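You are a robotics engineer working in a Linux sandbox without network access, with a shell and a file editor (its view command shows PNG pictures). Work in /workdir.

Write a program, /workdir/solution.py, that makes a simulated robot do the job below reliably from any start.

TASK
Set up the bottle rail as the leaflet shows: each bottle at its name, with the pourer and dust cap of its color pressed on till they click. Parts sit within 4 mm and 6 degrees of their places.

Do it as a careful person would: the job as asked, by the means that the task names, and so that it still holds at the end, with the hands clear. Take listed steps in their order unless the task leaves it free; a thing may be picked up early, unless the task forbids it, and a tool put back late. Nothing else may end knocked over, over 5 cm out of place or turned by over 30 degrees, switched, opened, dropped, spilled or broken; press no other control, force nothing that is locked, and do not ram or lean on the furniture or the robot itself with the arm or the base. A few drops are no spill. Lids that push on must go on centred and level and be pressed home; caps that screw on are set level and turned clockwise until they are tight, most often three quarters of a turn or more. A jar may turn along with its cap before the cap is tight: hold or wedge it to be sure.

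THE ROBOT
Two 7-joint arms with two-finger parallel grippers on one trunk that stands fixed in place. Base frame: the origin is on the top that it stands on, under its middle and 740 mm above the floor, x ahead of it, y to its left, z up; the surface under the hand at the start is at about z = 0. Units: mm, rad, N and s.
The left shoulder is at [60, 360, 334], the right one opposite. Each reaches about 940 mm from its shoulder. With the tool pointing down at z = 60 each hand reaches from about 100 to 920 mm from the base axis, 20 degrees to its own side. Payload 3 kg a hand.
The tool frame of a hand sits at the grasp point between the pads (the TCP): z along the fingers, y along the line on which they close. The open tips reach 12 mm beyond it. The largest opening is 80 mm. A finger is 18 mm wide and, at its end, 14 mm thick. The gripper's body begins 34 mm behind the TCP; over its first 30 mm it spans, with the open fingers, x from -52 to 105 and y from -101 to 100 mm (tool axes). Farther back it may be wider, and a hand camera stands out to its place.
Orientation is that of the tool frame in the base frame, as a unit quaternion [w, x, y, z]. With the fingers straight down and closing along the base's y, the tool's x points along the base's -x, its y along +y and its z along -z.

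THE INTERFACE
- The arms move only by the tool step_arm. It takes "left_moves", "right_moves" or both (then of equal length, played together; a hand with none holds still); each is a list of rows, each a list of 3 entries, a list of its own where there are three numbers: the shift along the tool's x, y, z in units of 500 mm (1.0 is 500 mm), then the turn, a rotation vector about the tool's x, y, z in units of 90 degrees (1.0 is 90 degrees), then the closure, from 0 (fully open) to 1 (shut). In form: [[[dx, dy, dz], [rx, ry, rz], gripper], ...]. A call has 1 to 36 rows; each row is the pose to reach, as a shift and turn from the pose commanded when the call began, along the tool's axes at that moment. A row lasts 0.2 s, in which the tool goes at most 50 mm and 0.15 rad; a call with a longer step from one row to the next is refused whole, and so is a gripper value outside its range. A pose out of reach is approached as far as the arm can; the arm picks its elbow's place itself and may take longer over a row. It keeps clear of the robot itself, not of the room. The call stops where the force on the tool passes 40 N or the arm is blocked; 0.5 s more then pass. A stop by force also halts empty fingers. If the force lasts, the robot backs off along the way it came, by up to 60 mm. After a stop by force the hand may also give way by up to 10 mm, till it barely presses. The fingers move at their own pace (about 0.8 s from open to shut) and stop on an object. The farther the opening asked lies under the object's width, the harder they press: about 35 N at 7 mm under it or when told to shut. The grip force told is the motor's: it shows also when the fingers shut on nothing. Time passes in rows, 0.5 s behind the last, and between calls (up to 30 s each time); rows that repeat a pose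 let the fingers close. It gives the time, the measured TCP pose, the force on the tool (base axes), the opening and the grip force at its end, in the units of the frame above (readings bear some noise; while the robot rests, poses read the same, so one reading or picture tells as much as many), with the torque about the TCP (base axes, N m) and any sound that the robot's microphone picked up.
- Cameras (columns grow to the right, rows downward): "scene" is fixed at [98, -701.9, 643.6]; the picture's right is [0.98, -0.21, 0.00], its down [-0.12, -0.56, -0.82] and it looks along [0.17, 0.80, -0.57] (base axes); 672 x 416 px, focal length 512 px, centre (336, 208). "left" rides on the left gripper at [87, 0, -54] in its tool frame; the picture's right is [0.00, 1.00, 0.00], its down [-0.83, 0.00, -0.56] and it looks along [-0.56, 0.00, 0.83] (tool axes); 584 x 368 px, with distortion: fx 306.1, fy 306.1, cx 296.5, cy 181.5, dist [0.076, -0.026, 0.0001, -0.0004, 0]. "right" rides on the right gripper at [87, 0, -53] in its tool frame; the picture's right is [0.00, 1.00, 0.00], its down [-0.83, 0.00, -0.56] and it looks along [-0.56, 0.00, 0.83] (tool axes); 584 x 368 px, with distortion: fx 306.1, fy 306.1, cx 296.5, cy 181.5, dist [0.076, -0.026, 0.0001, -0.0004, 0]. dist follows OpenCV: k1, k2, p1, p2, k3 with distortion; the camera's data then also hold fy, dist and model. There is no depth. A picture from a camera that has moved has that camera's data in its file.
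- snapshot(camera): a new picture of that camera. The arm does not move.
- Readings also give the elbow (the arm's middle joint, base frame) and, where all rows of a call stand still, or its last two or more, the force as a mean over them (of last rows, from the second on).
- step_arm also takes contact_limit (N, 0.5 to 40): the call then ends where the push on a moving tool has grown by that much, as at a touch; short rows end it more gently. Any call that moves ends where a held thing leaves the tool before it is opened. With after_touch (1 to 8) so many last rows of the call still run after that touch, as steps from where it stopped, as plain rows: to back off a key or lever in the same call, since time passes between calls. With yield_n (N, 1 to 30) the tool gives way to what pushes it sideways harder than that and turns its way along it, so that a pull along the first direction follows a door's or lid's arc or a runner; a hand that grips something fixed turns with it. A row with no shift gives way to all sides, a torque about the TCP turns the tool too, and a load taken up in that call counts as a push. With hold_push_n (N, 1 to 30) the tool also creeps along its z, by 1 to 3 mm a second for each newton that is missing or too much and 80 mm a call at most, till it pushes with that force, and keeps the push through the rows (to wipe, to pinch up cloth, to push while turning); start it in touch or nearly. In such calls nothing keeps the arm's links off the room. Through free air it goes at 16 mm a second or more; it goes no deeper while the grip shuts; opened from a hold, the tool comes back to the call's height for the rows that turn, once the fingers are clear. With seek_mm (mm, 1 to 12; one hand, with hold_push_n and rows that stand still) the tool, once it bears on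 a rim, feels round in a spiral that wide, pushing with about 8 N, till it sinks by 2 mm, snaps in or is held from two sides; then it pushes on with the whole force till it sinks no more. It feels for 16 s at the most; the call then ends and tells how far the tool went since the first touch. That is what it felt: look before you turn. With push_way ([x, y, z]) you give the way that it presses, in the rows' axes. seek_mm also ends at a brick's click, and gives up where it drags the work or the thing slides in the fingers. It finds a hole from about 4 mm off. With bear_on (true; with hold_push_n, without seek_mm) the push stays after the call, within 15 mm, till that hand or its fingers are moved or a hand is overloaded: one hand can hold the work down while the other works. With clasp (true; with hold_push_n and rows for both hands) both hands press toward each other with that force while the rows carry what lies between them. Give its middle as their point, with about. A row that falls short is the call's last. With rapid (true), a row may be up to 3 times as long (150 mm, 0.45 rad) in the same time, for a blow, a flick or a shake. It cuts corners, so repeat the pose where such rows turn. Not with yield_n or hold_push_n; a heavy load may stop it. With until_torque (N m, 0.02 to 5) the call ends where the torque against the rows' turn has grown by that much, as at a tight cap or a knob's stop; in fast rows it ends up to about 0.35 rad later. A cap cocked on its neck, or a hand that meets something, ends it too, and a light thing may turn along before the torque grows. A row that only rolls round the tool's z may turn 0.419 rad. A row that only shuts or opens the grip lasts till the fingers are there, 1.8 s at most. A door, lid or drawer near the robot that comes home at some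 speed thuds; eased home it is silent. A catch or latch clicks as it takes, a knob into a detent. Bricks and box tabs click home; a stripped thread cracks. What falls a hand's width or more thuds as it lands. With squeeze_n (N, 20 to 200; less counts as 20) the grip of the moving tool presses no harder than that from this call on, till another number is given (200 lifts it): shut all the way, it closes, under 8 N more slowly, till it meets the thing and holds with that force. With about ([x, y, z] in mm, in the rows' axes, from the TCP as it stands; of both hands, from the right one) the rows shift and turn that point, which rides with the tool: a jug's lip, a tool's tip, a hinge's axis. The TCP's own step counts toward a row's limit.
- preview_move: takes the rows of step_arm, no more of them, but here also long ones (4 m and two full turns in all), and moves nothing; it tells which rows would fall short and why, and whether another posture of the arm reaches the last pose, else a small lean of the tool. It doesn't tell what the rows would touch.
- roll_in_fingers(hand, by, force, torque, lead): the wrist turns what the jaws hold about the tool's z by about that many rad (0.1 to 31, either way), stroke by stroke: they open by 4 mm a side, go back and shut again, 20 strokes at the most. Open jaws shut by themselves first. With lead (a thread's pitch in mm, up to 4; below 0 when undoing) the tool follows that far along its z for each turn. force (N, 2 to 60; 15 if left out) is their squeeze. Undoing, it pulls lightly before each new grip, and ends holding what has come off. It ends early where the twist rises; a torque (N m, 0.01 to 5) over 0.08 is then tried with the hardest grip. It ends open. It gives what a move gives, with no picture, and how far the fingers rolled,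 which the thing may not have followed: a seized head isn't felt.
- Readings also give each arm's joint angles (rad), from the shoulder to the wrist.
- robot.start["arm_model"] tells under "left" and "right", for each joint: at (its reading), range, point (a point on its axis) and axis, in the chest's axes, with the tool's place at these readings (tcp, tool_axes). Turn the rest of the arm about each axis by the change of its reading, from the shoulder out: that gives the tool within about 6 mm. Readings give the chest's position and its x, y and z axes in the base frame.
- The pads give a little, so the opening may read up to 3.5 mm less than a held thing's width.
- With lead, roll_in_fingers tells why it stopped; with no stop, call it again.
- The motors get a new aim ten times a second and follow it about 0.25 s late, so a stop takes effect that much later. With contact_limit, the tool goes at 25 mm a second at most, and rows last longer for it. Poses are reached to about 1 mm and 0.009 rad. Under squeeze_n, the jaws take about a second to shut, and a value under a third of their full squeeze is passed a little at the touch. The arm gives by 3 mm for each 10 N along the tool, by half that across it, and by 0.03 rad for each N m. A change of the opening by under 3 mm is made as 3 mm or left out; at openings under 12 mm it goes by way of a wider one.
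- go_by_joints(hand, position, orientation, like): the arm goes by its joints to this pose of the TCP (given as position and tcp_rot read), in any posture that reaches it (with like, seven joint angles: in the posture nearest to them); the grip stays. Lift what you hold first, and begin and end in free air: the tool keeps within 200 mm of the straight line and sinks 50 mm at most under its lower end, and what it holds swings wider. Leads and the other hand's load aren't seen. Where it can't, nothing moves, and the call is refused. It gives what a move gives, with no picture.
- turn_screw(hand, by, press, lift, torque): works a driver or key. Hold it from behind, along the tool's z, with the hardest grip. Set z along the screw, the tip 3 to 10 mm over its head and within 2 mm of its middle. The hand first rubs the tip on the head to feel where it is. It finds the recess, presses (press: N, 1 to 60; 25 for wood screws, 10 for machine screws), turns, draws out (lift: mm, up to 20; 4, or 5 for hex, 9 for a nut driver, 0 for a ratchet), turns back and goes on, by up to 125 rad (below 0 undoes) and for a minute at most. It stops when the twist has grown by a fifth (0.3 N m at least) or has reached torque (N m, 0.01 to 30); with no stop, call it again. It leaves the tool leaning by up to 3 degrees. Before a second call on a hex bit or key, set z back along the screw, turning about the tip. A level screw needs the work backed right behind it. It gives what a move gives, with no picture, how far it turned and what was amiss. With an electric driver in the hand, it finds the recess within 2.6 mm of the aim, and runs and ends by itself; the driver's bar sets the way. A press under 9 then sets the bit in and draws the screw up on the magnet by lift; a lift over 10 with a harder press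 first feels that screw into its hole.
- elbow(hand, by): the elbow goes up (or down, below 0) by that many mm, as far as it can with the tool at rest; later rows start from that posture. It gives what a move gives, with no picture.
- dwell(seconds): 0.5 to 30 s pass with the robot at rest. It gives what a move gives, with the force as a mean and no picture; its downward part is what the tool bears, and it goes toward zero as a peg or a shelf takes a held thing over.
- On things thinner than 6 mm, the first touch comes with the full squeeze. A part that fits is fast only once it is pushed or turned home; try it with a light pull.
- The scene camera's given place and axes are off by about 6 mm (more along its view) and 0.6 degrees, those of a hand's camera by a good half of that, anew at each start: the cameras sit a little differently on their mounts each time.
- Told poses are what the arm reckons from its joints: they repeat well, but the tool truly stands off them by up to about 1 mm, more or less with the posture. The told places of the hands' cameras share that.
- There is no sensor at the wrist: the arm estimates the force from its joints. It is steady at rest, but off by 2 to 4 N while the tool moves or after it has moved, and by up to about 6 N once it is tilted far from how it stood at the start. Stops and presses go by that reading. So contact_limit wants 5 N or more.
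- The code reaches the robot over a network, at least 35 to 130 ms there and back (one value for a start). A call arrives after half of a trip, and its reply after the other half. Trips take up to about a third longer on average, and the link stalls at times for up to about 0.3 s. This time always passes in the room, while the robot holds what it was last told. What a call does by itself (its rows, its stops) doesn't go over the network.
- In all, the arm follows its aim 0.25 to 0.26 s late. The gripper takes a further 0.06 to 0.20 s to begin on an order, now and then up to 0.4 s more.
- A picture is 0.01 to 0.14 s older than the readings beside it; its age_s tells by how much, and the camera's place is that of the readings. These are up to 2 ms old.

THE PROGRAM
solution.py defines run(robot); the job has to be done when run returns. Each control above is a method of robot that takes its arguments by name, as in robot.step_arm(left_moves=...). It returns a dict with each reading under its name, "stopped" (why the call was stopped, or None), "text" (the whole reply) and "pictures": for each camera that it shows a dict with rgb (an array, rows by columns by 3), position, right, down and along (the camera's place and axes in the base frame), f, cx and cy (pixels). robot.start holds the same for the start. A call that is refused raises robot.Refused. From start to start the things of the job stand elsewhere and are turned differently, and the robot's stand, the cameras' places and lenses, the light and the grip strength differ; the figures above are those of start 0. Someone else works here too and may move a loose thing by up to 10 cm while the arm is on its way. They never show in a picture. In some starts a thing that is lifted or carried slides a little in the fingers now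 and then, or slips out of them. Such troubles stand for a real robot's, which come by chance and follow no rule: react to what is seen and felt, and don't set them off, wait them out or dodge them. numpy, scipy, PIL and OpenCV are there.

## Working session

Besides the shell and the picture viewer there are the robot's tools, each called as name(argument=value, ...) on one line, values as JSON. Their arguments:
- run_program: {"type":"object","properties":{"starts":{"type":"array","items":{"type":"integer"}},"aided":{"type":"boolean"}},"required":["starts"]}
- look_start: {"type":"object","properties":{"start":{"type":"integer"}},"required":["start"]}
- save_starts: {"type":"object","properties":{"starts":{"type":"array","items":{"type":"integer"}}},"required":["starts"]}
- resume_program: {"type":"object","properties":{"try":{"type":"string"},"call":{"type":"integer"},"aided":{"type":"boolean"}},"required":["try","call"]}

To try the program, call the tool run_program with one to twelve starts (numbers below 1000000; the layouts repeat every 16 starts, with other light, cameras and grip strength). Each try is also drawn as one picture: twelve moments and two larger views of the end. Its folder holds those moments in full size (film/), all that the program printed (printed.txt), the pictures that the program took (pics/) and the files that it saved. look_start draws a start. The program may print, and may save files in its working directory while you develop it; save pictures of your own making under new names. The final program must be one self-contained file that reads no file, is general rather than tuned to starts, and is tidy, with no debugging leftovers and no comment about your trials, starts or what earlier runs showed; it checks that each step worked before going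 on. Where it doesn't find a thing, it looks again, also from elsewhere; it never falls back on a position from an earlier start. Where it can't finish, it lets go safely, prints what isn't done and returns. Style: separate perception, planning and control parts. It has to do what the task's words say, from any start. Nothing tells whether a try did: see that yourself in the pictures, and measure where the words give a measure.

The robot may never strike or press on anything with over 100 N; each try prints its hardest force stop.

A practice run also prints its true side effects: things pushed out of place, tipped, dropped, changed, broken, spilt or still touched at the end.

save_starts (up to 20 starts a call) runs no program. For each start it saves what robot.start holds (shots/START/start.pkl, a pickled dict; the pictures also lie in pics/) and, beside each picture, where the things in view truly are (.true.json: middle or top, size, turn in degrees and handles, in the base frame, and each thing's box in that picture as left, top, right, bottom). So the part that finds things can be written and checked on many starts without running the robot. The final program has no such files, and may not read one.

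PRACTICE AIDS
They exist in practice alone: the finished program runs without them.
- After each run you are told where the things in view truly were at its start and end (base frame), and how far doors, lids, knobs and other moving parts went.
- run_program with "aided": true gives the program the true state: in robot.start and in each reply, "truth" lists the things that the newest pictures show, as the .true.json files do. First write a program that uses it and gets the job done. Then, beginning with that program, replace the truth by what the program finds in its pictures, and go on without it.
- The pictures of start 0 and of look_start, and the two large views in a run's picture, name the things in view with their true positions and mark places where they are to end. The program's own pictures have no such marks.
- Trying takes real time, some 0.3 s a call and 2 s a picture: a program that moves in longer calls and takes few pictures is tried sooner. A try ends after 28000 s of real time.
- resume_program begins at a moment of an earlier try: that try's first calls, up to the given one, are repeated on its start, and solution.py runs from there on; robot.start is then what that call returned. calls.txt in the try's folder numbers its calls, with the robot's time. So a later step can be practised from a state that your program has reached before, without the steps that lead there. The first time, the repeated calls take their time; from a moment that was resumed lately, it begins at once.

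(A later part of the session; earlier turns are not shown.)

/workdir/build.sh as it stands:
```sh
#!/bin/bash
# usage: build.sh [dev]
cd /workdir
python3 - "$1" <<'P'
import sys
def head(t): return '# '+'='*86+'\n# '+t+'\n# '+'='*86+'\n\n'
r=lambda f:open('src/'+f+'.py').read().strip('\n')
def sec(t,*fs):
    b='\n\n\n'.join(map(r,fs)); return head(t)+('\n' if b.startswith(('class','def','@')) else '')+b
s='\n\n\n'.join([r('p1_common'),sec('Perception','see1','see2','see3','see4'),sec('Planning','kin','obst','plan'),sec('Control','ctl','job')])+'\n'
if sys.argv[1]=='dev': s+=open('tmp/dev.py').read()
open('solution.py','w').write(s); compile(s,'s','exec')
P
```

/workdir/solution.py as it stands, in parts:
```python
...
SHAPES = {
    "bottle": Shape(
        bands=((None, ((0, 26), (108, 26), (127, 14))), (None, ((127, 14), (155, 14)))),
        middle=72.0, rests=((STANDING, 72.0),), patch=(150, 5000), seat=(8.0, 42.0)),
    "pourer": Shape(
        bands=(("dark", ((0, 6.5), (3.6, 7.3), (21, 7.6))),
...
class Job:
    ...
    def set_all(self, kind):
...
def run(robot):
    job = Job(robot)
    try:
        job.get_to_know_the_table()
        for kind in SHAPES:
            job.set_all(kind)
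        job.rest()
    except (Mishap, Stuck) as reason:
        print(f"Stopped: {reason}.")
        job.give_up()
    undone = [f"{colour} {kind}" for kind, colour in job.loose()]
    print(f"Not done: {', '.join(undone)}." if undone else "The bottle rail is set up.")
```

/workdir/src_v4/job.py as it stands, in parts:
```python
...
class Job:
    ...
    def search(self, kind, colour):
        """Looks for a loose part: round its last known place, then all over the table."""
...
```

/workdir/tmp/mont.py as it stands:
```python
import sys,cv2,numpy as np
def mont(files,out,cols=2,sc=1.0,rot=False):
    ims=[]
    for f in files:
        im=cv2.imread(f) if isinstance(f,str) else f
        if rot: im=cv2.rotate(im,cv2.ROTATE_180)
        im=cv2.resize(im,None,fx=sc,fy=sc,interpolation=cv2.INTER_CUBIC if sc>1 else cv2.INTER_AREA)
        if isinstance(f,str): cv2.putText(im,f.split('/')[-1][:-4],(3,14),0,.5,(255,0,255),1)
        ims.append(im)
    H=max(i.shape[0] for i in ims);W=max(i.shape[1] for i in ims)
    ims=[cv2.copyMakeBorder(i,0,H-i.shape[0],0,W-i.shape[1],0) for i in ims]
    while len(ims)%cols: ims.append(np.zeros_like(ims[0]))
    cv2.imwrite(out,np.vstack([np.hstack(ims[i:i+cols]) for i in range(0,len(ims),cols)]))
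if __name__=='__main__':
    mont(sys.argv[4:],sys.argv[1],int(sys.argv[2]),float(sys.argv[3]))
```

View /workdir/tmp/v.png

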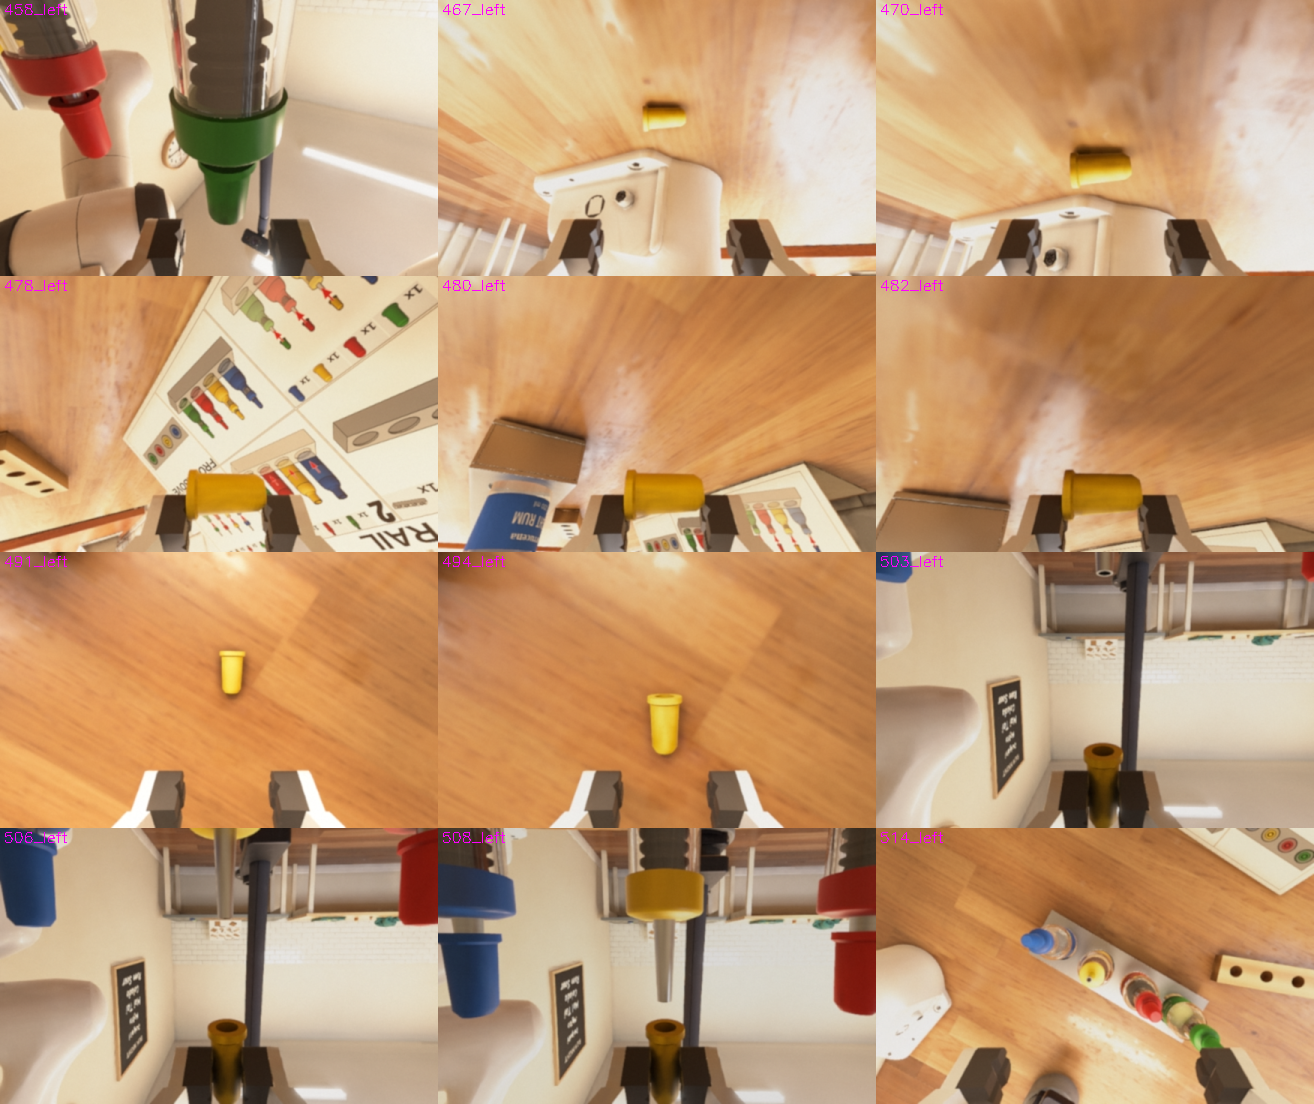

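```bash
cd /workdir/runs/025_start72/pics; python3 /workdir/tmp/mont.py /workdir/tmp/v.png 3 0.75 398_left.png 404_left.png 407_left.png 415_left.png 422_right.png 429_left.png; for n in 404 407 415 422 429; do echo $n $(cut -c1-170 ${n}_*.json); done; cd /workdir; python3 - <<'E'
import re,glob
rows=[]
for f in sorted(glob.glob('runs/0[12][0-9]_start*/dev.txt')):
    if f<'runs/019': continue
    cur=None
    for l in open(f):
        m=re.match(r'==== choose (\w+) (\w+ \w+) \[.*\] (aside)? az (-?\d+) lean (-?\d+) h (\d+)',l)
        if m:
            cur=dict(run=f[5:16],name=m[2],aside=bool(m[3]),lean=int(m[5]),w=[],st=0,ev=[]) if 'cap' in m[2] else None
            if cur: rows.append(cur)
        if not cur: continue
        if 'take_hold' in l and cur['st']==0: cur['st']=1
        if 'push_home' in l: cur['ev'].append('push'); cur['st']=2
        if 'snap' in l: cur['ev'].append('snap')
        if 'thud' in l: cur['ev'].append('thud')
        if 'MISHAP' in l: cur['ev'].append(l.split('MISHAP')[1].strip()[-28:])
        m=re.search(r' w ([\d.]+) ([\d.]+) ',l)
        if m and cur['st']==1 and float(m[1])<32: cur['w'].append((float(m[1]),float(m[2])))
for r in rows:
    if r['w'] and not r['aside']: 
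        w=[a for a in r['w'] if a[0]<14]
        if w: print(r['run'][1:3]+r['run'][-2:],r['name'][0],r['lean'],w[0],min(w,key=lambda a:a[1]),' '.join(r['ev']) if r['ev']!=['push','snap'] else '',end=' | ')
E
```

```text
404 {"position": [334.4, -279.9, 126.1], "right": [0.2592, -0.9658, -0.0012], "down": [-0.5671, -0.1532, 0.8093], "along": [-0.7818, -0.2091, -0.5874], "f": 306.1, "cx": 296.
407 {"position": [316.7, -283.2, 71.6], "right": [0.2719, -0.9623, 0.0006], "down": [-0.5586, -0.1573, 0.8144], "along": [-0.7837, -0.2217, -0.5803], "f": 306.1, "cx": 296.5,
415 {"position": [274.8, -244.6, 130.0], "right": [0.9808, 0.1952, -0.0013], "down": [0.1159, -0.5765, 0.8088], "along": [0.1572, -0.7934, -0.588], "f": 306.1, "cx": 296.5, "
422 {"position": [334.0, -344.8, 438.7], "right": [0.8642, 0.4971, -0.0784], "down": [0.4952, -0.8677, -0.0438], "along": [-0.0898, -0.001, -0.9959], "f": 306.1, "cx": 296.5,
429 {"position": [267.7, -359.0, 163.8], "right": [-0.9995, -0.033, 0.0021], "down": [-0.0261, 0.8261, 0.5629], "along": [-0.0203, 0.5626, -0.8266], "f": 306.1, "cx": 296.5,
1953 b -38 (11.8, 3.8) (11.5, 2.9) the right arm stopped short | 1953 g -38 (12.2, 2.9) (12.2, 1.9) push push push snap | 1953 b -30 (11.5, 2.6) (11.5, 2.2)  | 1953 r -15 (11.8, 3.3) (11.8, 2.9)  | 1953 y -38 (12.2, 1.8) (11.8, 1.5) push thud p slipped out of the fingers ow cap is nowhere to be seen | 1956 b 0 (12.2, 3.2) (12.2, 2.5)  | 1956 r -15 (11.9, 2.8) (11.9, 1.9)  | 1956 g -38 (10.8, 4.0) (10.8, 3.2)  | 1956 y -30 (11.1, 3.5) (11.1, 2.7) push push push snap | 1957 y -30 (12.2, 2.8) (12.2, 2.1)  | 1957 r -30 (12.2, 2.4) (12.2, 2.4)  | 1957 g -38 (11.9, 2.9) (11.9, 2.9)  | 1957 b -38 (13.5, 8.3) (13.5, 8.3)  | 1961 g -30 (12.5, 1.2) (11.2, 0.1) p slipped out of the fingers | 1961 g -30 (11.2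, 3.3) (11.2, 3.2)  | 1961 y -38 (13.8, 8.7) (13.8, 8.7) push push thud p has not stayed in its seat | 1961 r -38 (10.9, 3.1) (10.9, 3.0)  | 1961 b -38 (10.9, 3.6) (10.9, 3.4)  | 1961 y -30 (11.4, 2.5) (11.4, 2.5)  | 1966 y -30 (12.2, 2.4) (11.8, 2.0)  | 1966 g -15 (10.6, 4.4) (10.6, 4.3)  | 1966 r -15 (10.2, 5.2) (10.2, 5.2)  | 1966 b -15 (11.2, 2.9) (11.2, 2.4)  | 2252 b -38 (11.9, 3.1) (11.9, 2.6)  | 2252 r -15 (11.9, 2.4) (11.9, 1.7)  | 2252 g -15 (10.8, 3.6) (11.2, 3.0)  | 2252 y -15 (9.8, 6.0) (9.8, 5.6)  | 2253 b -38 (12.9, 2.5) (12.6, 1.8)  no way there; nothing moved push snap | 2253 g -38 (12.9, 1.8) (12.9, 1.1)  | 2253 y -15 (12.2, 2.6) (12.2, 2.0)  | 2254 g -30 (11.2, 4.5) (11.3, 4.3)  | 2254 y -30 (13.0, 3.1) (12.2, 1.6)  | 2254 r -30 (12.5, 1.9) (12.2, 1.8) the left arm stopped short | 2254 b -38 (12.0, 3.1) (12.0, 2.7)  | 2254 r -15 (12.2, 2.4) (12.0, 1.5)  | 2255 y -38 (12.1, 2.5) (12.1, 1.7)  | 2255 b -15 (12.1, 2.4) (12.1, 1.9)  | 2255 g 0 (12.1, 3.5) (12.1, 2.9)  | 2255 r 0 (13.6, 9.6) (13.9, 9.5)  | 2258 r -30 (10.5, 6.3) (10.5, 5.8)  | 2258 y -38 (11.9, 1.6) (11.9, 1.6)  | 2258 b -38 (10.5, 5.5) (10.5, 5.5)  | 2258 g -15 (10.5, 6.2) (10.5, 5.1)  | 2259 r -15 (12.2, 1.9) (12.2, 1.9)  | 2259 b -30 (10.3, 4.4) (10.6, 4.3)  | 2259 y 15 (10.6, 4.5) (10.6, 4.5) not seen well in the fingers | 2259 g 0 (12.5, 2.5) (12.5, 2.5)  | 2259 y -15 (10.6, 4.5) (10.6, 3.5)  | 2460 y -38 (10.0, 7.3) (10.0, 6.6)  | 2460 r -15 (10.7, 4.3) (10.7, 3.7)  | 2460 g -15 (10.7, 4.6) (10.7, 4.6)  | 2460 b -30 (13.3, 7.8) (13.3, 7.8)  | 2462 r -30 (10.4, 6.2) (10.5, 5.8)  | 2462 g -15 (10.9, 5.8) (10.9, 5.0)  | 2462 b 0 (12.1, 2.8) (12.1, 2.6)  | 2462 y -30 (10.9, 4.3) (10.9, 3.4)  | 2463 g -38 (10.6, 4.8) (10.6, 4.5)  | 2463 y -30 (10.6, 4.5) (10.6, 4.2)  | 2463 b -38 (11.0, 3.3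) (11.4, 0.0) thud p slipped out of the fingers | 2463 r -15 (12.2, 3.3) (12.4, 2.7)  | 2463 b -30 (12.2, 2.7) (12.0, 1.7)  | 2464 g -30 (11.9, 2.8) (11.9, 2.7)  | 2464 b -30 (11.9, 3.3) (11.9, 2.9)  | 2464 y -15 (11.9, 3.2) (12.2, 2.9)  | 2464 r -38 (10.2, 4.9) (10.2, 4.7)  | 2465 g 15 (10.1, 7.9) (10.1, 7.4)  | 2465 y -30 (11.5, 3.1) (11.5, 3.1)  | 2465 r -38 (11.2, 4.4) (11.2, 3.6)  | 2465 b -38 (10.1, 5.4) (10.1, 5.3)  | 2467 b -30 (12.3, 3.7) (11.9, 1.7)  | 2467 r -15 (10.5, 4.5) (10.5, 4.1)  | 2467 y -15 (11.2, 3.3) (11.2, 3.0)  | 2467 g -30 (11.8, 3.5) (11.6, 2.8)  | 
```

View /workdir/tmp/v.png

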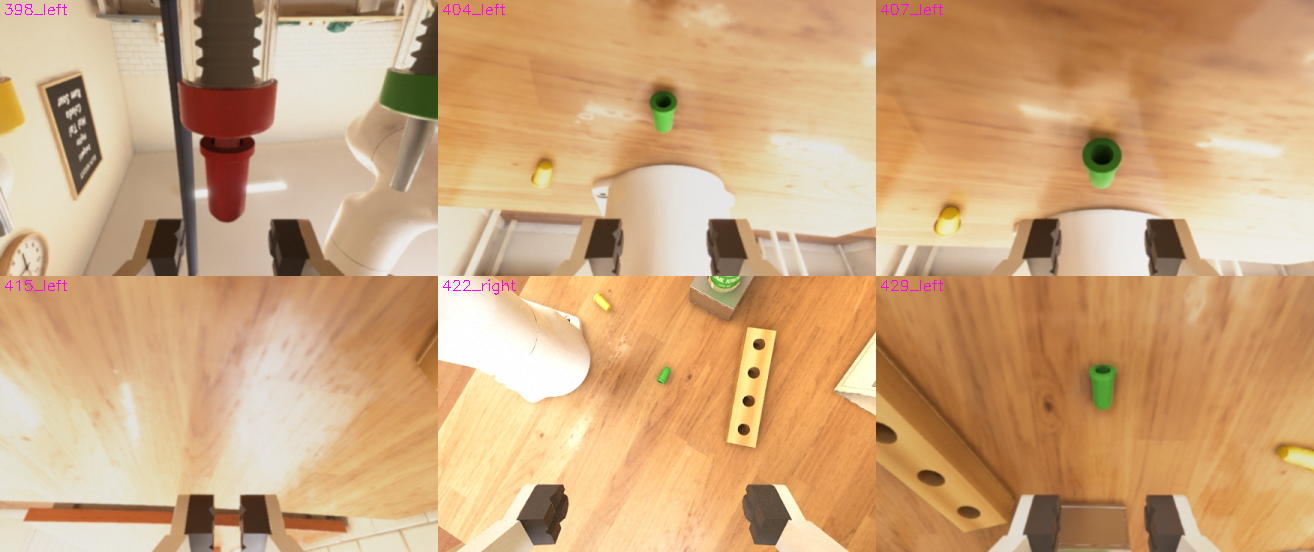

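```bash
cd /workdir/runs/025_start71/pics; ls | grep png | tail -52 | tr '\n' ' '; awk '$1>=350 && $1<=450' ../calls.txt | awk '{printf "%s:%s:%s ", $1,$2,substr($4,1,2)}'
```

```text
376_left.png 383_left.png 386_left.png 394_left.png 397_left.png 400_left.png 404_left.png 411_left.png 416_left.png 420_left.png 428_left.png 431_left.png 434_left.png 438_left.png 444_left.png 448_left.png 454_left.png 458_right.png 462_left.png 466_right.png 471_left.png 474_left.png 477_left.png 481_right.png 484_right.png 488_left.png 492_right.png 497_left.png 501_right.png 505_left.png 509_right.png 513_left.png 518_right.png 522_left.png 525_left.png 528_left.png 532_right.png 535_right.png 539_left.png 543_right.png 548_left.png 552_right.png 559_left.png 562_left.png 579_right.png 582_right.png 590_right.png 593_right.png 596_right.png 601_right.png 608_right.png 613_right.png 350:614.2:st 351:616.7:st 352:624.6:go 353:625.7:dw 354:625.8:sn 355:627.6:st 356:628.7:dw 357:628.8:sn 358:630.8:st 359:631.9:dw 360:632.0:sn 361:633.5:st 362:635.4:st 363:636.4:dw 364:636.5:sn 365:638.6:st 366:641.2:st 367:641.9:st 368:643.1:st 369:644.1:st 370:645.2:dw 371:645.3:sn 372:646.5:st 373:654.0:go 374:655.4:st 375:656.5:dw 376:656.5:sn 377:657.7:st 378:658.8:dw 379:658.9:sn 380:659.8:st 381:661.8:st 382:662.7:st 383:664.9:st 384:668.4:go 385:671.9:go 386:673.0:dw 387:673.1:sn 388:674.6:st 389:675.7:dw 390:675.8:sn 391:677.5:st 392:678.6:dw 393:678.6:sn 394:680.0:st 395:681.9:st 396:683.0:dw 397:683.0:sn 398:684.9:st 399:687.3:st 400:688.1:st 401:688.9:st 402:690.0:dw 403:690.0:sn 404:691.7:st 405:692.8:dw 406:692.9:sn 407:693.7:st 408:694.5:st 409:698.1:go 410:699.2:st 411:700.3:dw 412:700.4:sn 413:704.9:go 414:708.9:go 415:710.0:dw 416:710.1:sn 417:714.2:go 418:717.7:go 419:718.8:dw 420:718.9:sn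 421:722.4:go 422:726.5:go 423:727.6:dw 424:727.7:sn 425:731.4:go 426:734.7:go 427:735.8:dw 428:735.9:sn 429:737.3:go 430:738.3:dw 431:738.4:sn 432:740.0:go 433:741.1:dw 434:741.2:sn 435:744.7:go 436:747.8:go 437:748.9:dw 438:749.0:sn 439:750.6:go 440:751.7:dw 441:751.8:sn 442:755.3:go 443:757.5:go 444:758.6:dw 445:758.6:sn 446:761.0:go 447:764.0:go 448:765.0:dw 449:765.1:sn 450:768.2:go 
```

```bash
cd /workdir/runs/025_start71/pics; python3 /workdir/tmp/mont.py /workdir/tmp/v.png 3 0.75 420_left.png 428_left.png 431_left.png 434_left.png 438_left.png 444_left.png 448_left.png 454_left.png 458_right.png; for n in 428 431 434 438 444 448; do echo $n $(cut -c1-170 ${n}_*.json); done
```

```text
428 {"position": [392.9, 57.7, 207.4], "right": [-1.0, -0.0041, -0.0056], "down": [-0.0019, -0.6094, 0.7929], "along": [-0.0066, 0.7929, 0.6094], "f": 306.1, "cx": 296.5, "cy
431 {"position": [393.4, 64.1, 183.5], "right": [-1.0, -0.0046, -0.0068], "down": [-0.0021, -0.6603, 0.7509], "along": [-0.008, 0.7509, 0.6603], "f": 306.1, "cx": 296.5, "cy"
434 {"position": [392.8, 64.6, 148.1], "right": [-1.0, -0.0052, -0.0003], "down": [0.0031, -0.6637, 0.7479], "along": [-0.0041, 0.7479, 0.6637], "f": 306.1, "cx": 296.5, "cy"
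438 {"position": [392.9, 64.8, 130.0], "right": [-1.0, -0.0057, -0.0007], "down": [0.0032, -0.6652, 0.7467], "along": [-0.0047, 0.7467, 0.6652], "f": 306.1, "cx": 296.5, "cy"
444 {"position": [392.9, 65.8, 102.4], "right": [-1.0, -0.006, -0.0013], "down": [0.003, -0.6688, 0.7434], "along": [-0.0053, 0.7434, 0.6688], "f": 306.1, "cx": 296.5, "cy":
448 {"position": [392.9, 65.8, 102.4], "right": [-1.0, -0.006, -0.0013], "down": [0.003, -0.6688, 0.7434], "along": [-0.0053, 0.7434, 0.6688], "f": 306.1, "cx": 296.5, "cy":
```

View /workdir/tmp/v.png

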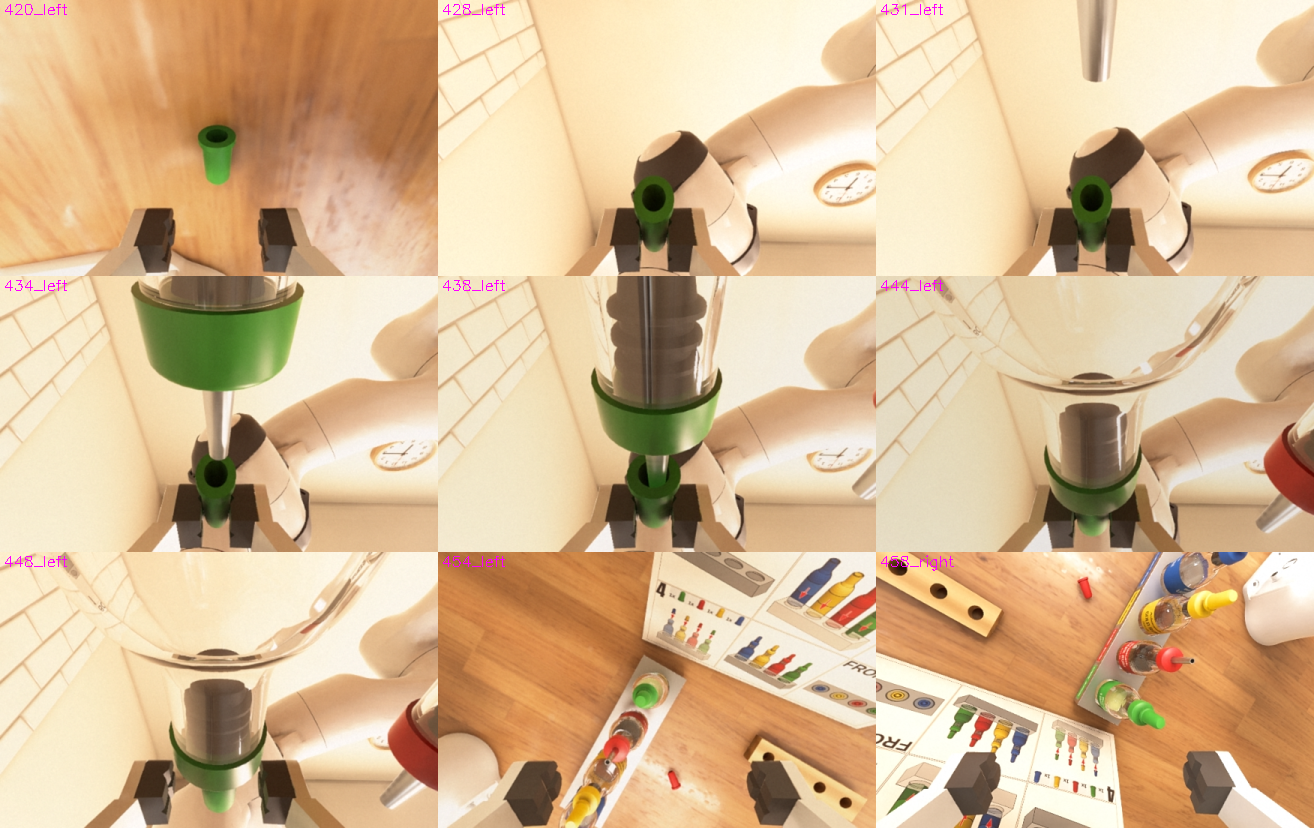

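```bash
cd /workdir/runs; for r in 74 76; do ls 025_start$r/pics | grep png | sed -n 28,62p | tr '\n' ' '; echo; awk '$1>=108 && $1<=215' 025_start$r/calls.txt | awk '{printf "%s:%s:%s ", $1,$2,substr($4,1,2)}'; echo; done; cd ..; for f in runs/0{19,22,24}_start*/dev.txt; do awk '/==== choose/{n=$4" "$5; c=0} /push_home/{c++; if(c>1) print FILENAME, n, c}' $f; done | cut -c6-
```

```text
132_left.png 138_left.png 141_left.png 149_left.png 152_left.png 155_left.png 161_left.png 168_left.png 174_left.png 181_left.png 187_left.png 193_left.png 210_left.png 213_left.png 221_left.png 225_left.png 228_left.png 234_left.png 242_right.png 248_right.png 251_right.png 258_right.png 262_right.png 265_right.png 273_right.png 279_right.png 282_right.png 289_right.png 292_right.png 296_right.png 304_right.png 310_right.png 313_right.png 320_right.png 323_right.png 
108:224.8:st 109:225.8:st 110:226.9:dw 111:227.0:sn 112:228.4:st 113:240.9:go 114:241.9:st 115:243.0:dw 116:243.1:sn 117:244.3:st 118:245.4:dw 119:245.5:sn 120:246.3:st 121:248.3:st 122:250.1:st 123:252.2:st 124:256.2:go 125:257.3:dw 126:257.4:sn 127:259.3:st 128:260.4:dw 129:260.5:sn 130:262.4:st 131:263.4:dw 132:263.5:sn 133:264.9:st 134:266.7:st 135:267.5:st 136:268.5:st 137:269.5:dw 138:269.6:sn 139:271.0:st 140:272.6:st 141:273.4:st 142:274.4:st 143:275.5:dw 144:275.6:sn 145:277.1:st 146:278.7:st 147:279.5:st 148:280.6:st 149:281.6:dw 150:281.7:sn 151:283.2:st 152:284.9:st 153:285.7:st 154:286.7:st 155:287.8:dw 156:287.9:sn 157:289.4:st 158:291.1:st 159:291.9:st 160:292.9:st 161:294.0:dw 162:294.1:sn 163:295.3:st 164:297.0:st 165:297.8:st 166:298.8:st 167:299.9:dw 168:300.0:sn 169:301.5:st 170:303.2:st 171:304.1:st 172:304.9:st 173:305.7:st 174:306.6:st 175:309.6:go 176:311.6:st 177:314.0:st 178:315.0:st 179:317.0:st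 180:326.2:go 181:327.2:st 182:328.2:dw 183:328.4:sn 184:329.5:st 185:330.6:dw 186:330.7:sn 187:331.6:st 188:333.6:st 189:334.8:st 190:337.1:st 191:340.6:go 192:342.1:go 193:343.2:dw 194:343.3:sn 195:345.1:st 196:346.2:dw 197:346.3:sn 198:348.1:st 199:349.2:dw 200:349.3:sn 201:350.6:st 202:353.8:st 203:355.0:st 204:356.0:st 205:357.1:dw 206:357.1:sn 207:358.6:st 208:362.2:go 209:364.9:go 210:369.0:go 211:370.2:st 212:371.2:dw 213:371.3:sn 214:380.6:go 215:381.6:st 
126_left.png 133_left.png 136_left.png 145_left.png 148_left.png 151_left.png 158_left.png 164_left.png 167_left.png 176_left.png 179_left.png 182_left.png 189_left.png 195_left.png 201_left.png 208_left.png 214_left.png 220_left.png 237_left.png 240_left.png 248_left.png 252_left.png 255_left.png 261_left.png 267_left.png 274_left.png 280_left.png 286_left.png 292_left.png 299_right.png 305_right.png 308_right.png 315_right.png 318_right.png 322_right.png 
108:226.7:st 109:227.8:dw 110:227.9:sn 111:229.4:st 112:230.4:dw 113:230.5:sn 114:231.4:st 115:233.4:st 116:234.5:st 117:236.7:st 118:241.5:go 119:243.0:go 120:244.1:dw 121:244.2:sn 122:246.1:st 123:247.1:dw 124:247.2:sn 125:249.1:st 126:250.2:dw 127:250.2:sn 128:251.8:st 129:254.8:st 130:255.9:st 131:256.9:st 132:257.9:dw 133:258.0:sn 134:259.4:st 135:271.5:go 136:272.5:st 137:273.6:dw 138:273.6:sn 139:274.8:st 140:275.8:dw 141:275.9:sn 142:276.8:st 143:278.7:st 144:280.1:st 145:282.3:st 146:287.6:go 147:288.8:go 148:289.8:dw 149:289.9:sn 150:292.5:st 151:293.5:dw 152:293.6:sn 153:295.8:st 154:296.8:dw 155:296.9:sn 156:298.6:st 157:300.4:st 158:301.1:st 159:302.1:st 160:303.2:dw 161:303.3:sn 162:304.8:st 163:306.2:st 164:306.9:st 165:307.9:st 166:309.0:dw 167:309.0:sn 168:310.9:st 169:312.3:st 170:313.2:st 171:314.2:st 172:315.3:dw 173:315.4:sn 174:316.7:st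 175:318.4:st 176:319.2:st 177:320.1:st 178:321.2:dw 179:321.3:sn 180:322.8:st 181:324.1:st 182:324.9:st 183:326.6:st 184:327.7:dw 185:327.8:sn 186:329.3:st 187:331.1:st 188:331.9:st 189:332.8:st 190:333.9:dw 191:333.9:sn 192:335.4:st 193:336.7:st 194:337.5:st 195:338.3:st 196:339.1:st 197:339.9:st 198:342.7:go 199:344.7:st 200:346.7:st 201:347.9:st 202:349.9:st 203:358.0:go 204:359.0:st 205:360.1:dw 206:360.2:sn 207:361.3:st 208:362.4:dw 209:362.4:sn 210:363.3:st 211:365.1:st 212:366.2:st 213:368.4:st 214:373.1:go 215:374.1:go 
019_start53/dev.txt green bottle 2
019_start53/dev.txt green cap 2
019_start53/dev.txt green cap 3
019_start56/dev.txt blue bottle 2
019_start56/dev.txt yellow cap 2
019_start56/dev.txt yellow cap 3
019_start61/dev.txt yellow cap 2
019_start66/dev.txt yellow bottle 2
019_start66/dev.txt yellow bottle 3
019_start66/dev.txt yellow bottle 4
019_start66/dev.txt yellow bottle 5
019_start66/dev.txt yellow bottle 6
022_start55/dev.txt green bottle 2
022_start59/dev.txt green bottle 2
024_start64/dev.txt blue bottle 2
```

```bash
cd /workdir/runs; python3 /workdir/tmp/mont.py /workdir/tmp/v.png 4 0.6 025_start74/pics/{141,149,152,155,161,168,174,193}_left.png 025_start76/pics/{167,176,179,182,189,195,201,220}_left.png; for n in 149 152 155 161 168 174 181 187 193; do echo 74 $n $(cut -c1-150 025_start74/pics/${n}_*.json); done;  for n in 176 179 182 189 195 201 208 214 220; do echo 76 $n $(cut -c1-150 025_start76/pics/${n}_*.json); done
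```

```text
74 149 {"position": [435.1, -20.8, 248.0], "right": [-0.9844, -0.1762, 0.0004], "down": [0.013, -0.0707, 0.9974], "along": [-0.1756, 0.9818, 0.0719], "f": 30
74 152 {"position": [434.6, -19.7, 188.4], "right": [-0.9842, -0.1765, 0.0048], "down": [0.0202, -0.0854, 0.9961], "along": [-0.1754, 0.9806, 0.0876], "f": 3
74 155 {"position": [434.6, -19.7, 153.0], "right": [-0.9842, -0.1766, 0.0048], "down": [0.0201, -0.0853, 0.9961], "along": [-0.1756, 0.9805, 0.0875], "f": 3
74 161 {"position": [434.3, -20.1, 153.7], "right": [-0.9843, -0.1761, 0.0012], "down": [0.0159, -0.0818, 0.9965], "along": [-0.1754, 0.9809, 0.0832], "f": 3
74 168 {"position": [434.8, -21.6, 154.4], "right": [-0.9843, -0.1764, 0.0033], "down": [0.0164, -0.073, 0.9972], "along": [-0.1757, 0.9817, 0.0747], "f": 30
74 174 {"position": [435.1, -20.8, 154.4], "right": [-0.9843, -0.1767, 0.0037], "down": [0.0169, -0.0734, 0.9972], "along": [-0.176, 0.9815, 0.0751], "f": 30
74 181 {"position": [434.1, -20.7, 154.7], "right": [-0.9844, -0.1758, 0.0038], "down": [0.0164, -0.07, 0.9974], "along": [-0.175, 0.9819, 0.0717], "f": 306.
74 187 {"position": [435.0, -19.4, 153.2], "right": [-0.9844, -0.1759, -0.0006], "down": [0.0143, -0.0836, 0.9964], "along": [-0.1753, 0.9808, 0.0849], "f":
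74 193 {"position": [435.3, -20.5, 154.1], "right": [-0.9844, -0.1758, 0.0021], "down": [0.0156, -0.075, 0.9971], "along": [-0.1752, 0.9815, 0.0766], "f": 30
76 176 {"position": [493.7, -21.3, 272.9], "right": [-0.8658, -0.5004, 0.0026], "down": [-0.0904, 0.1614, 0.9828], "along": [-0.4921, 0.8506, -0.185], "f": 3
76 179 {"position": [493.7, -21.1, 212.7], "right": [-0.8659, -0.5002, -0.0056], "down": [-0.0898, 0.1444, 0.9854], "along": [-0.492, 0.8538, -0.1699], "f":
76 182 {"position": [488.9, -18.4, 178.3], "right": [-0.8659, -0.5001, -0.0056], "down": [-0.0898, 0.1445, 0.9854], "along": [-0.4921, 0.8538, -0.1701], "f":
76 189 {"position": [488.3, -17.1, 177.1], "right": [-0.8657, -0.5004, -0.0096], "down": [-0.0892, 0.1353, 0.9868], "along": [-0.4925, 0.8551, -0.1618], "f":
76 195 {"position": [487.6, -18.2, 176.9], "right": [-0.866, -0.5, -0.0062], "down": [-0.0804, 0.1269, 0.9886], "along": [-0.4936, 0.8566, -0.1502], "f": 306
76 201 {"position": [487.8, -17.8, 176.2], "right": [-0.8659, -0.5002, -0.0061], "down": [-0.0802, 0.1268, 0.9886], "along": [-0.4938, 0.8565, -0.15], "f": 3
76 208 {"position": [487.5, -18.3, 176.8], "right": [-0.8655, -0.5008, 0.0047], "down": [-0.0744, 0.1379, 0.9876], "along": [-0.4954, 0.8545, -0.1566], "f":
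76 214 {"position": [485.6, -16.6, 176.7], "right": [-0.8655, -0.5008, 0.0008], "down": [-0.0739, 0.1294, 0.9888], "along": [-0.4953, 0.8558, -0.149], "f": 3
76 220 {"position": [486.0, -16.2, 175.7], "right": [-0.8661, -0.4999, -0.0053], "down": [-0.0786, 0.1258, 0.9889], "along": [-0.4937, 0.8569, -0.1482], "f":
```

View /workdir/tmp/v.png

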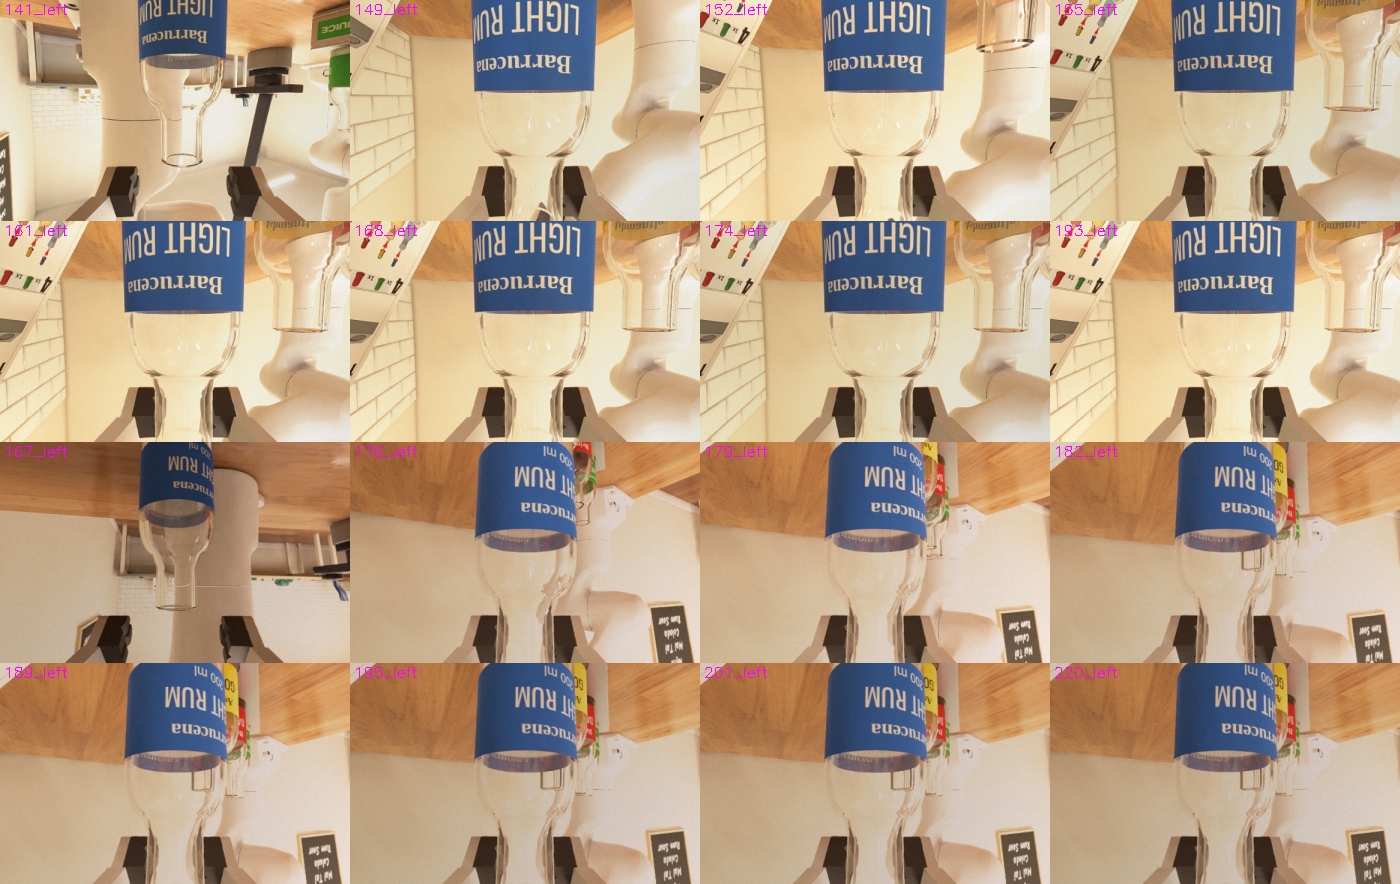

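```bash
cd /workdir; ./build.sh dev; sed -i 's/        for kind in SHAPES:\n            job.set_all/X/' solution.py; python3 - <<'E'
s=open('/workdir/solution.py').read()
a='''        for kind in SHAPES:
            job.set_all(kind)'''
assert a in s
open('/workdir/solution.py','w').write(s.replace(a,'        job.set_all("bottle")'))
E
```

```text
(no output)
```

run_program(starts=[74,76], aided=true)

```text
start 74: the program ran to its end; ended at 251 s after 149 calls; force stops 0; side effects: none; picture: runs/026_start74/film.png
truly, at the start (base frame, mm): bottle rail middle [309.0, 84.0, 25.0], turned 171.0 degrees; small light rum bottle middle [210.0, 387.0, 78.0], turned -45.0 degrees; small gold rum bottle middle [334.0, 245.0, 78.0], turned 25.0 degrees; small dark rum bottle middle [404.0, 386.0, 78.0], turned 102.0 degrees; small lime juice bottle middle [433.0, 489.0, 78.0], turned 33.0 degrees; blue pourer middle [390.0, -190.0, 42.0], turned -77.0 degrees; blue dust cap middle [105.0, -176.0, 8.0], turned 11.0 degrees; yellow pourer middle [366.0, -93.0, 42.0], turned -77.0 degrees; yellow dust cap middle [191.0, -197.0, 8.0], turned 79.0 degrees; red pourer middle [304.0, -325.0, 19.0], turned -120.0 degrees; red dust cap middle [200.0, -86.0, 8.0], turned 15.0 degrees; green pourer middle [378.0, -142.0, 42.0], turned -77.0 degrees; green dust cap middle [245.0, -132.0, 8.0], turned 136.0 degrees; leaflet middle [624.0, 79.0, 133.0], turned -82.0 degrees; drying block middle [384.0, -166.0, 14.0], turned -77.0 degrees
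truly, at the end (base frame, mm): bottle rail middle [309.0, 84.0, 25.0], turned 171.0 degrees; small light rum bottle middle [419.0, 67.0, 86.0], turned -115.0 degrees; small gold rum bottle middle [346.0, 79.0, 86.0], turned 8.0 degrees; small dark rum bottle middle [272.0, 91.0, 86.0], turned 92.0 degrees; small lime juice bottle middle [199.0, 102.0, 86.0], turned -37.0 degrees; blue pourer middle [390.0, -190.0, 42.0], turned -77.0 degrees; yellow pourer middle [366.0, -93.0, 42.0], turned -77.0 degrees; yellow dust cap middle [191.0, -197.0, 8.0], turned 79.0 degrees; red pourer middle [304.0, -325.0, 19.0], turned -120.0 degrees; red dust cap middle [200.0, -86.0, 8.0], turned 15.0 degrees; green pourer middle [378.0, -142.0, 42.0], turned -77.0 degrees; green dust cap middle [245.0, -132.0, 8.0], turned 136.0 degrees
The yellow bottle is in place.
The red bottle is in place.
The green bottle is in place.
The blue bottle is in place.
Not done: blue pourer, yellow pourer, red pourer, green pourer, blue cap, yellow cap, red cap, green cap.

start 76: the program ran to its end; ended at 307 s after 192 calls; force stops 0; side effects: none; picture: runs/026_start76/film.png
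truly, at the start (base frame, mm): bottle rail middle [352.0, 130.0, 25.0], turned 144.0 degrees; small light rum bottle middle [199.0, 433.0, 78.0], turned -117.0 degrees; small gold rum bottle middle [615.0, 342.0, 78.0], turned 64.0 degrees; small dark rum bottle middle [370.0, 389.0, 78.0], turned -154.0 degrees; small lime juice bottle middle [526.0, 429.0, 78.0], turned -1.0 degrees; blue pourer middle [362.0, -218.0, 42.0], turned -103.0 degrees; blue dust cap middle [146.0, -238.0, 8.0], turned 37.0 degrees; yellow pourer middle [384.0, -121.0, 42.0], turned -103.0 degrees; yellow dust cap middle [154.0, -116.0, 8.0], turned 53.0 degrees; red pourer middle [460.0, -319.0, 19.0], turned -136.0 degrees; red dust cap middle [268.0, -98.0, 8.0], turned -174.0 degrees; green pourer middle [373.0, -169.0, 42.0], turned -103.0 degrees; green dust cap middle [280.0, -261.0, 8.0], turned 37.0 degrees; leaflet middle [641.0, 26.0, 133.0], turned -83.0 degrees; drying block middle [367.0, -194.0, 14.0], turned -103.0 degrees
truly, at the end (base frame, mm): bottle rail middle [352.0, 130.0, 25.0], turned 144.0 degrees; small light rum bottle middle [441.0, 66.0, 86.0], turned 163.0 degrees; small gold rum bottle middle [383.0, 108.0, 86.0], turned 33.0 degrees; small dark rum bottle middle [322.0, 151.0, 86.0], turned 126.0 degrees; small lime juice bottle middle [262.0, 193.0, 86.0], turned -171.0 degrees; blue pourer middle [362.0, -218.0, 42.0], turned -103.0 degrees; blue dust cap middle [146.0, -238.0, 8.0], turned 37.0 degrees; yellow pourer middle [384.0, -121.0, 42.0], turned -103.0 degrees; yellow dust cap middle [154.0, -116.0, 8.0], turned 53.0 degrees; red pourer middle [460.0, -319.0, 19.0], turned -136.0 degrees; red dust cap middle [268.0, -98.0, 8.0],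 turned -174.0 degrees; green pourer middle [373.0, -169.0, 42.0], turned -103.0 degrees; green dust cap middle [280.0, -261.0, 8.0], turned 37.0 degrees
The yellow bottle is in place.
The red bottle is in place.
The green bottle is in place.
The blue bottle is in place.
Not done: blue pourer, yellow pourer, red pourer, green pourer, blue cap, yellow cap, red cap, green cap.
```

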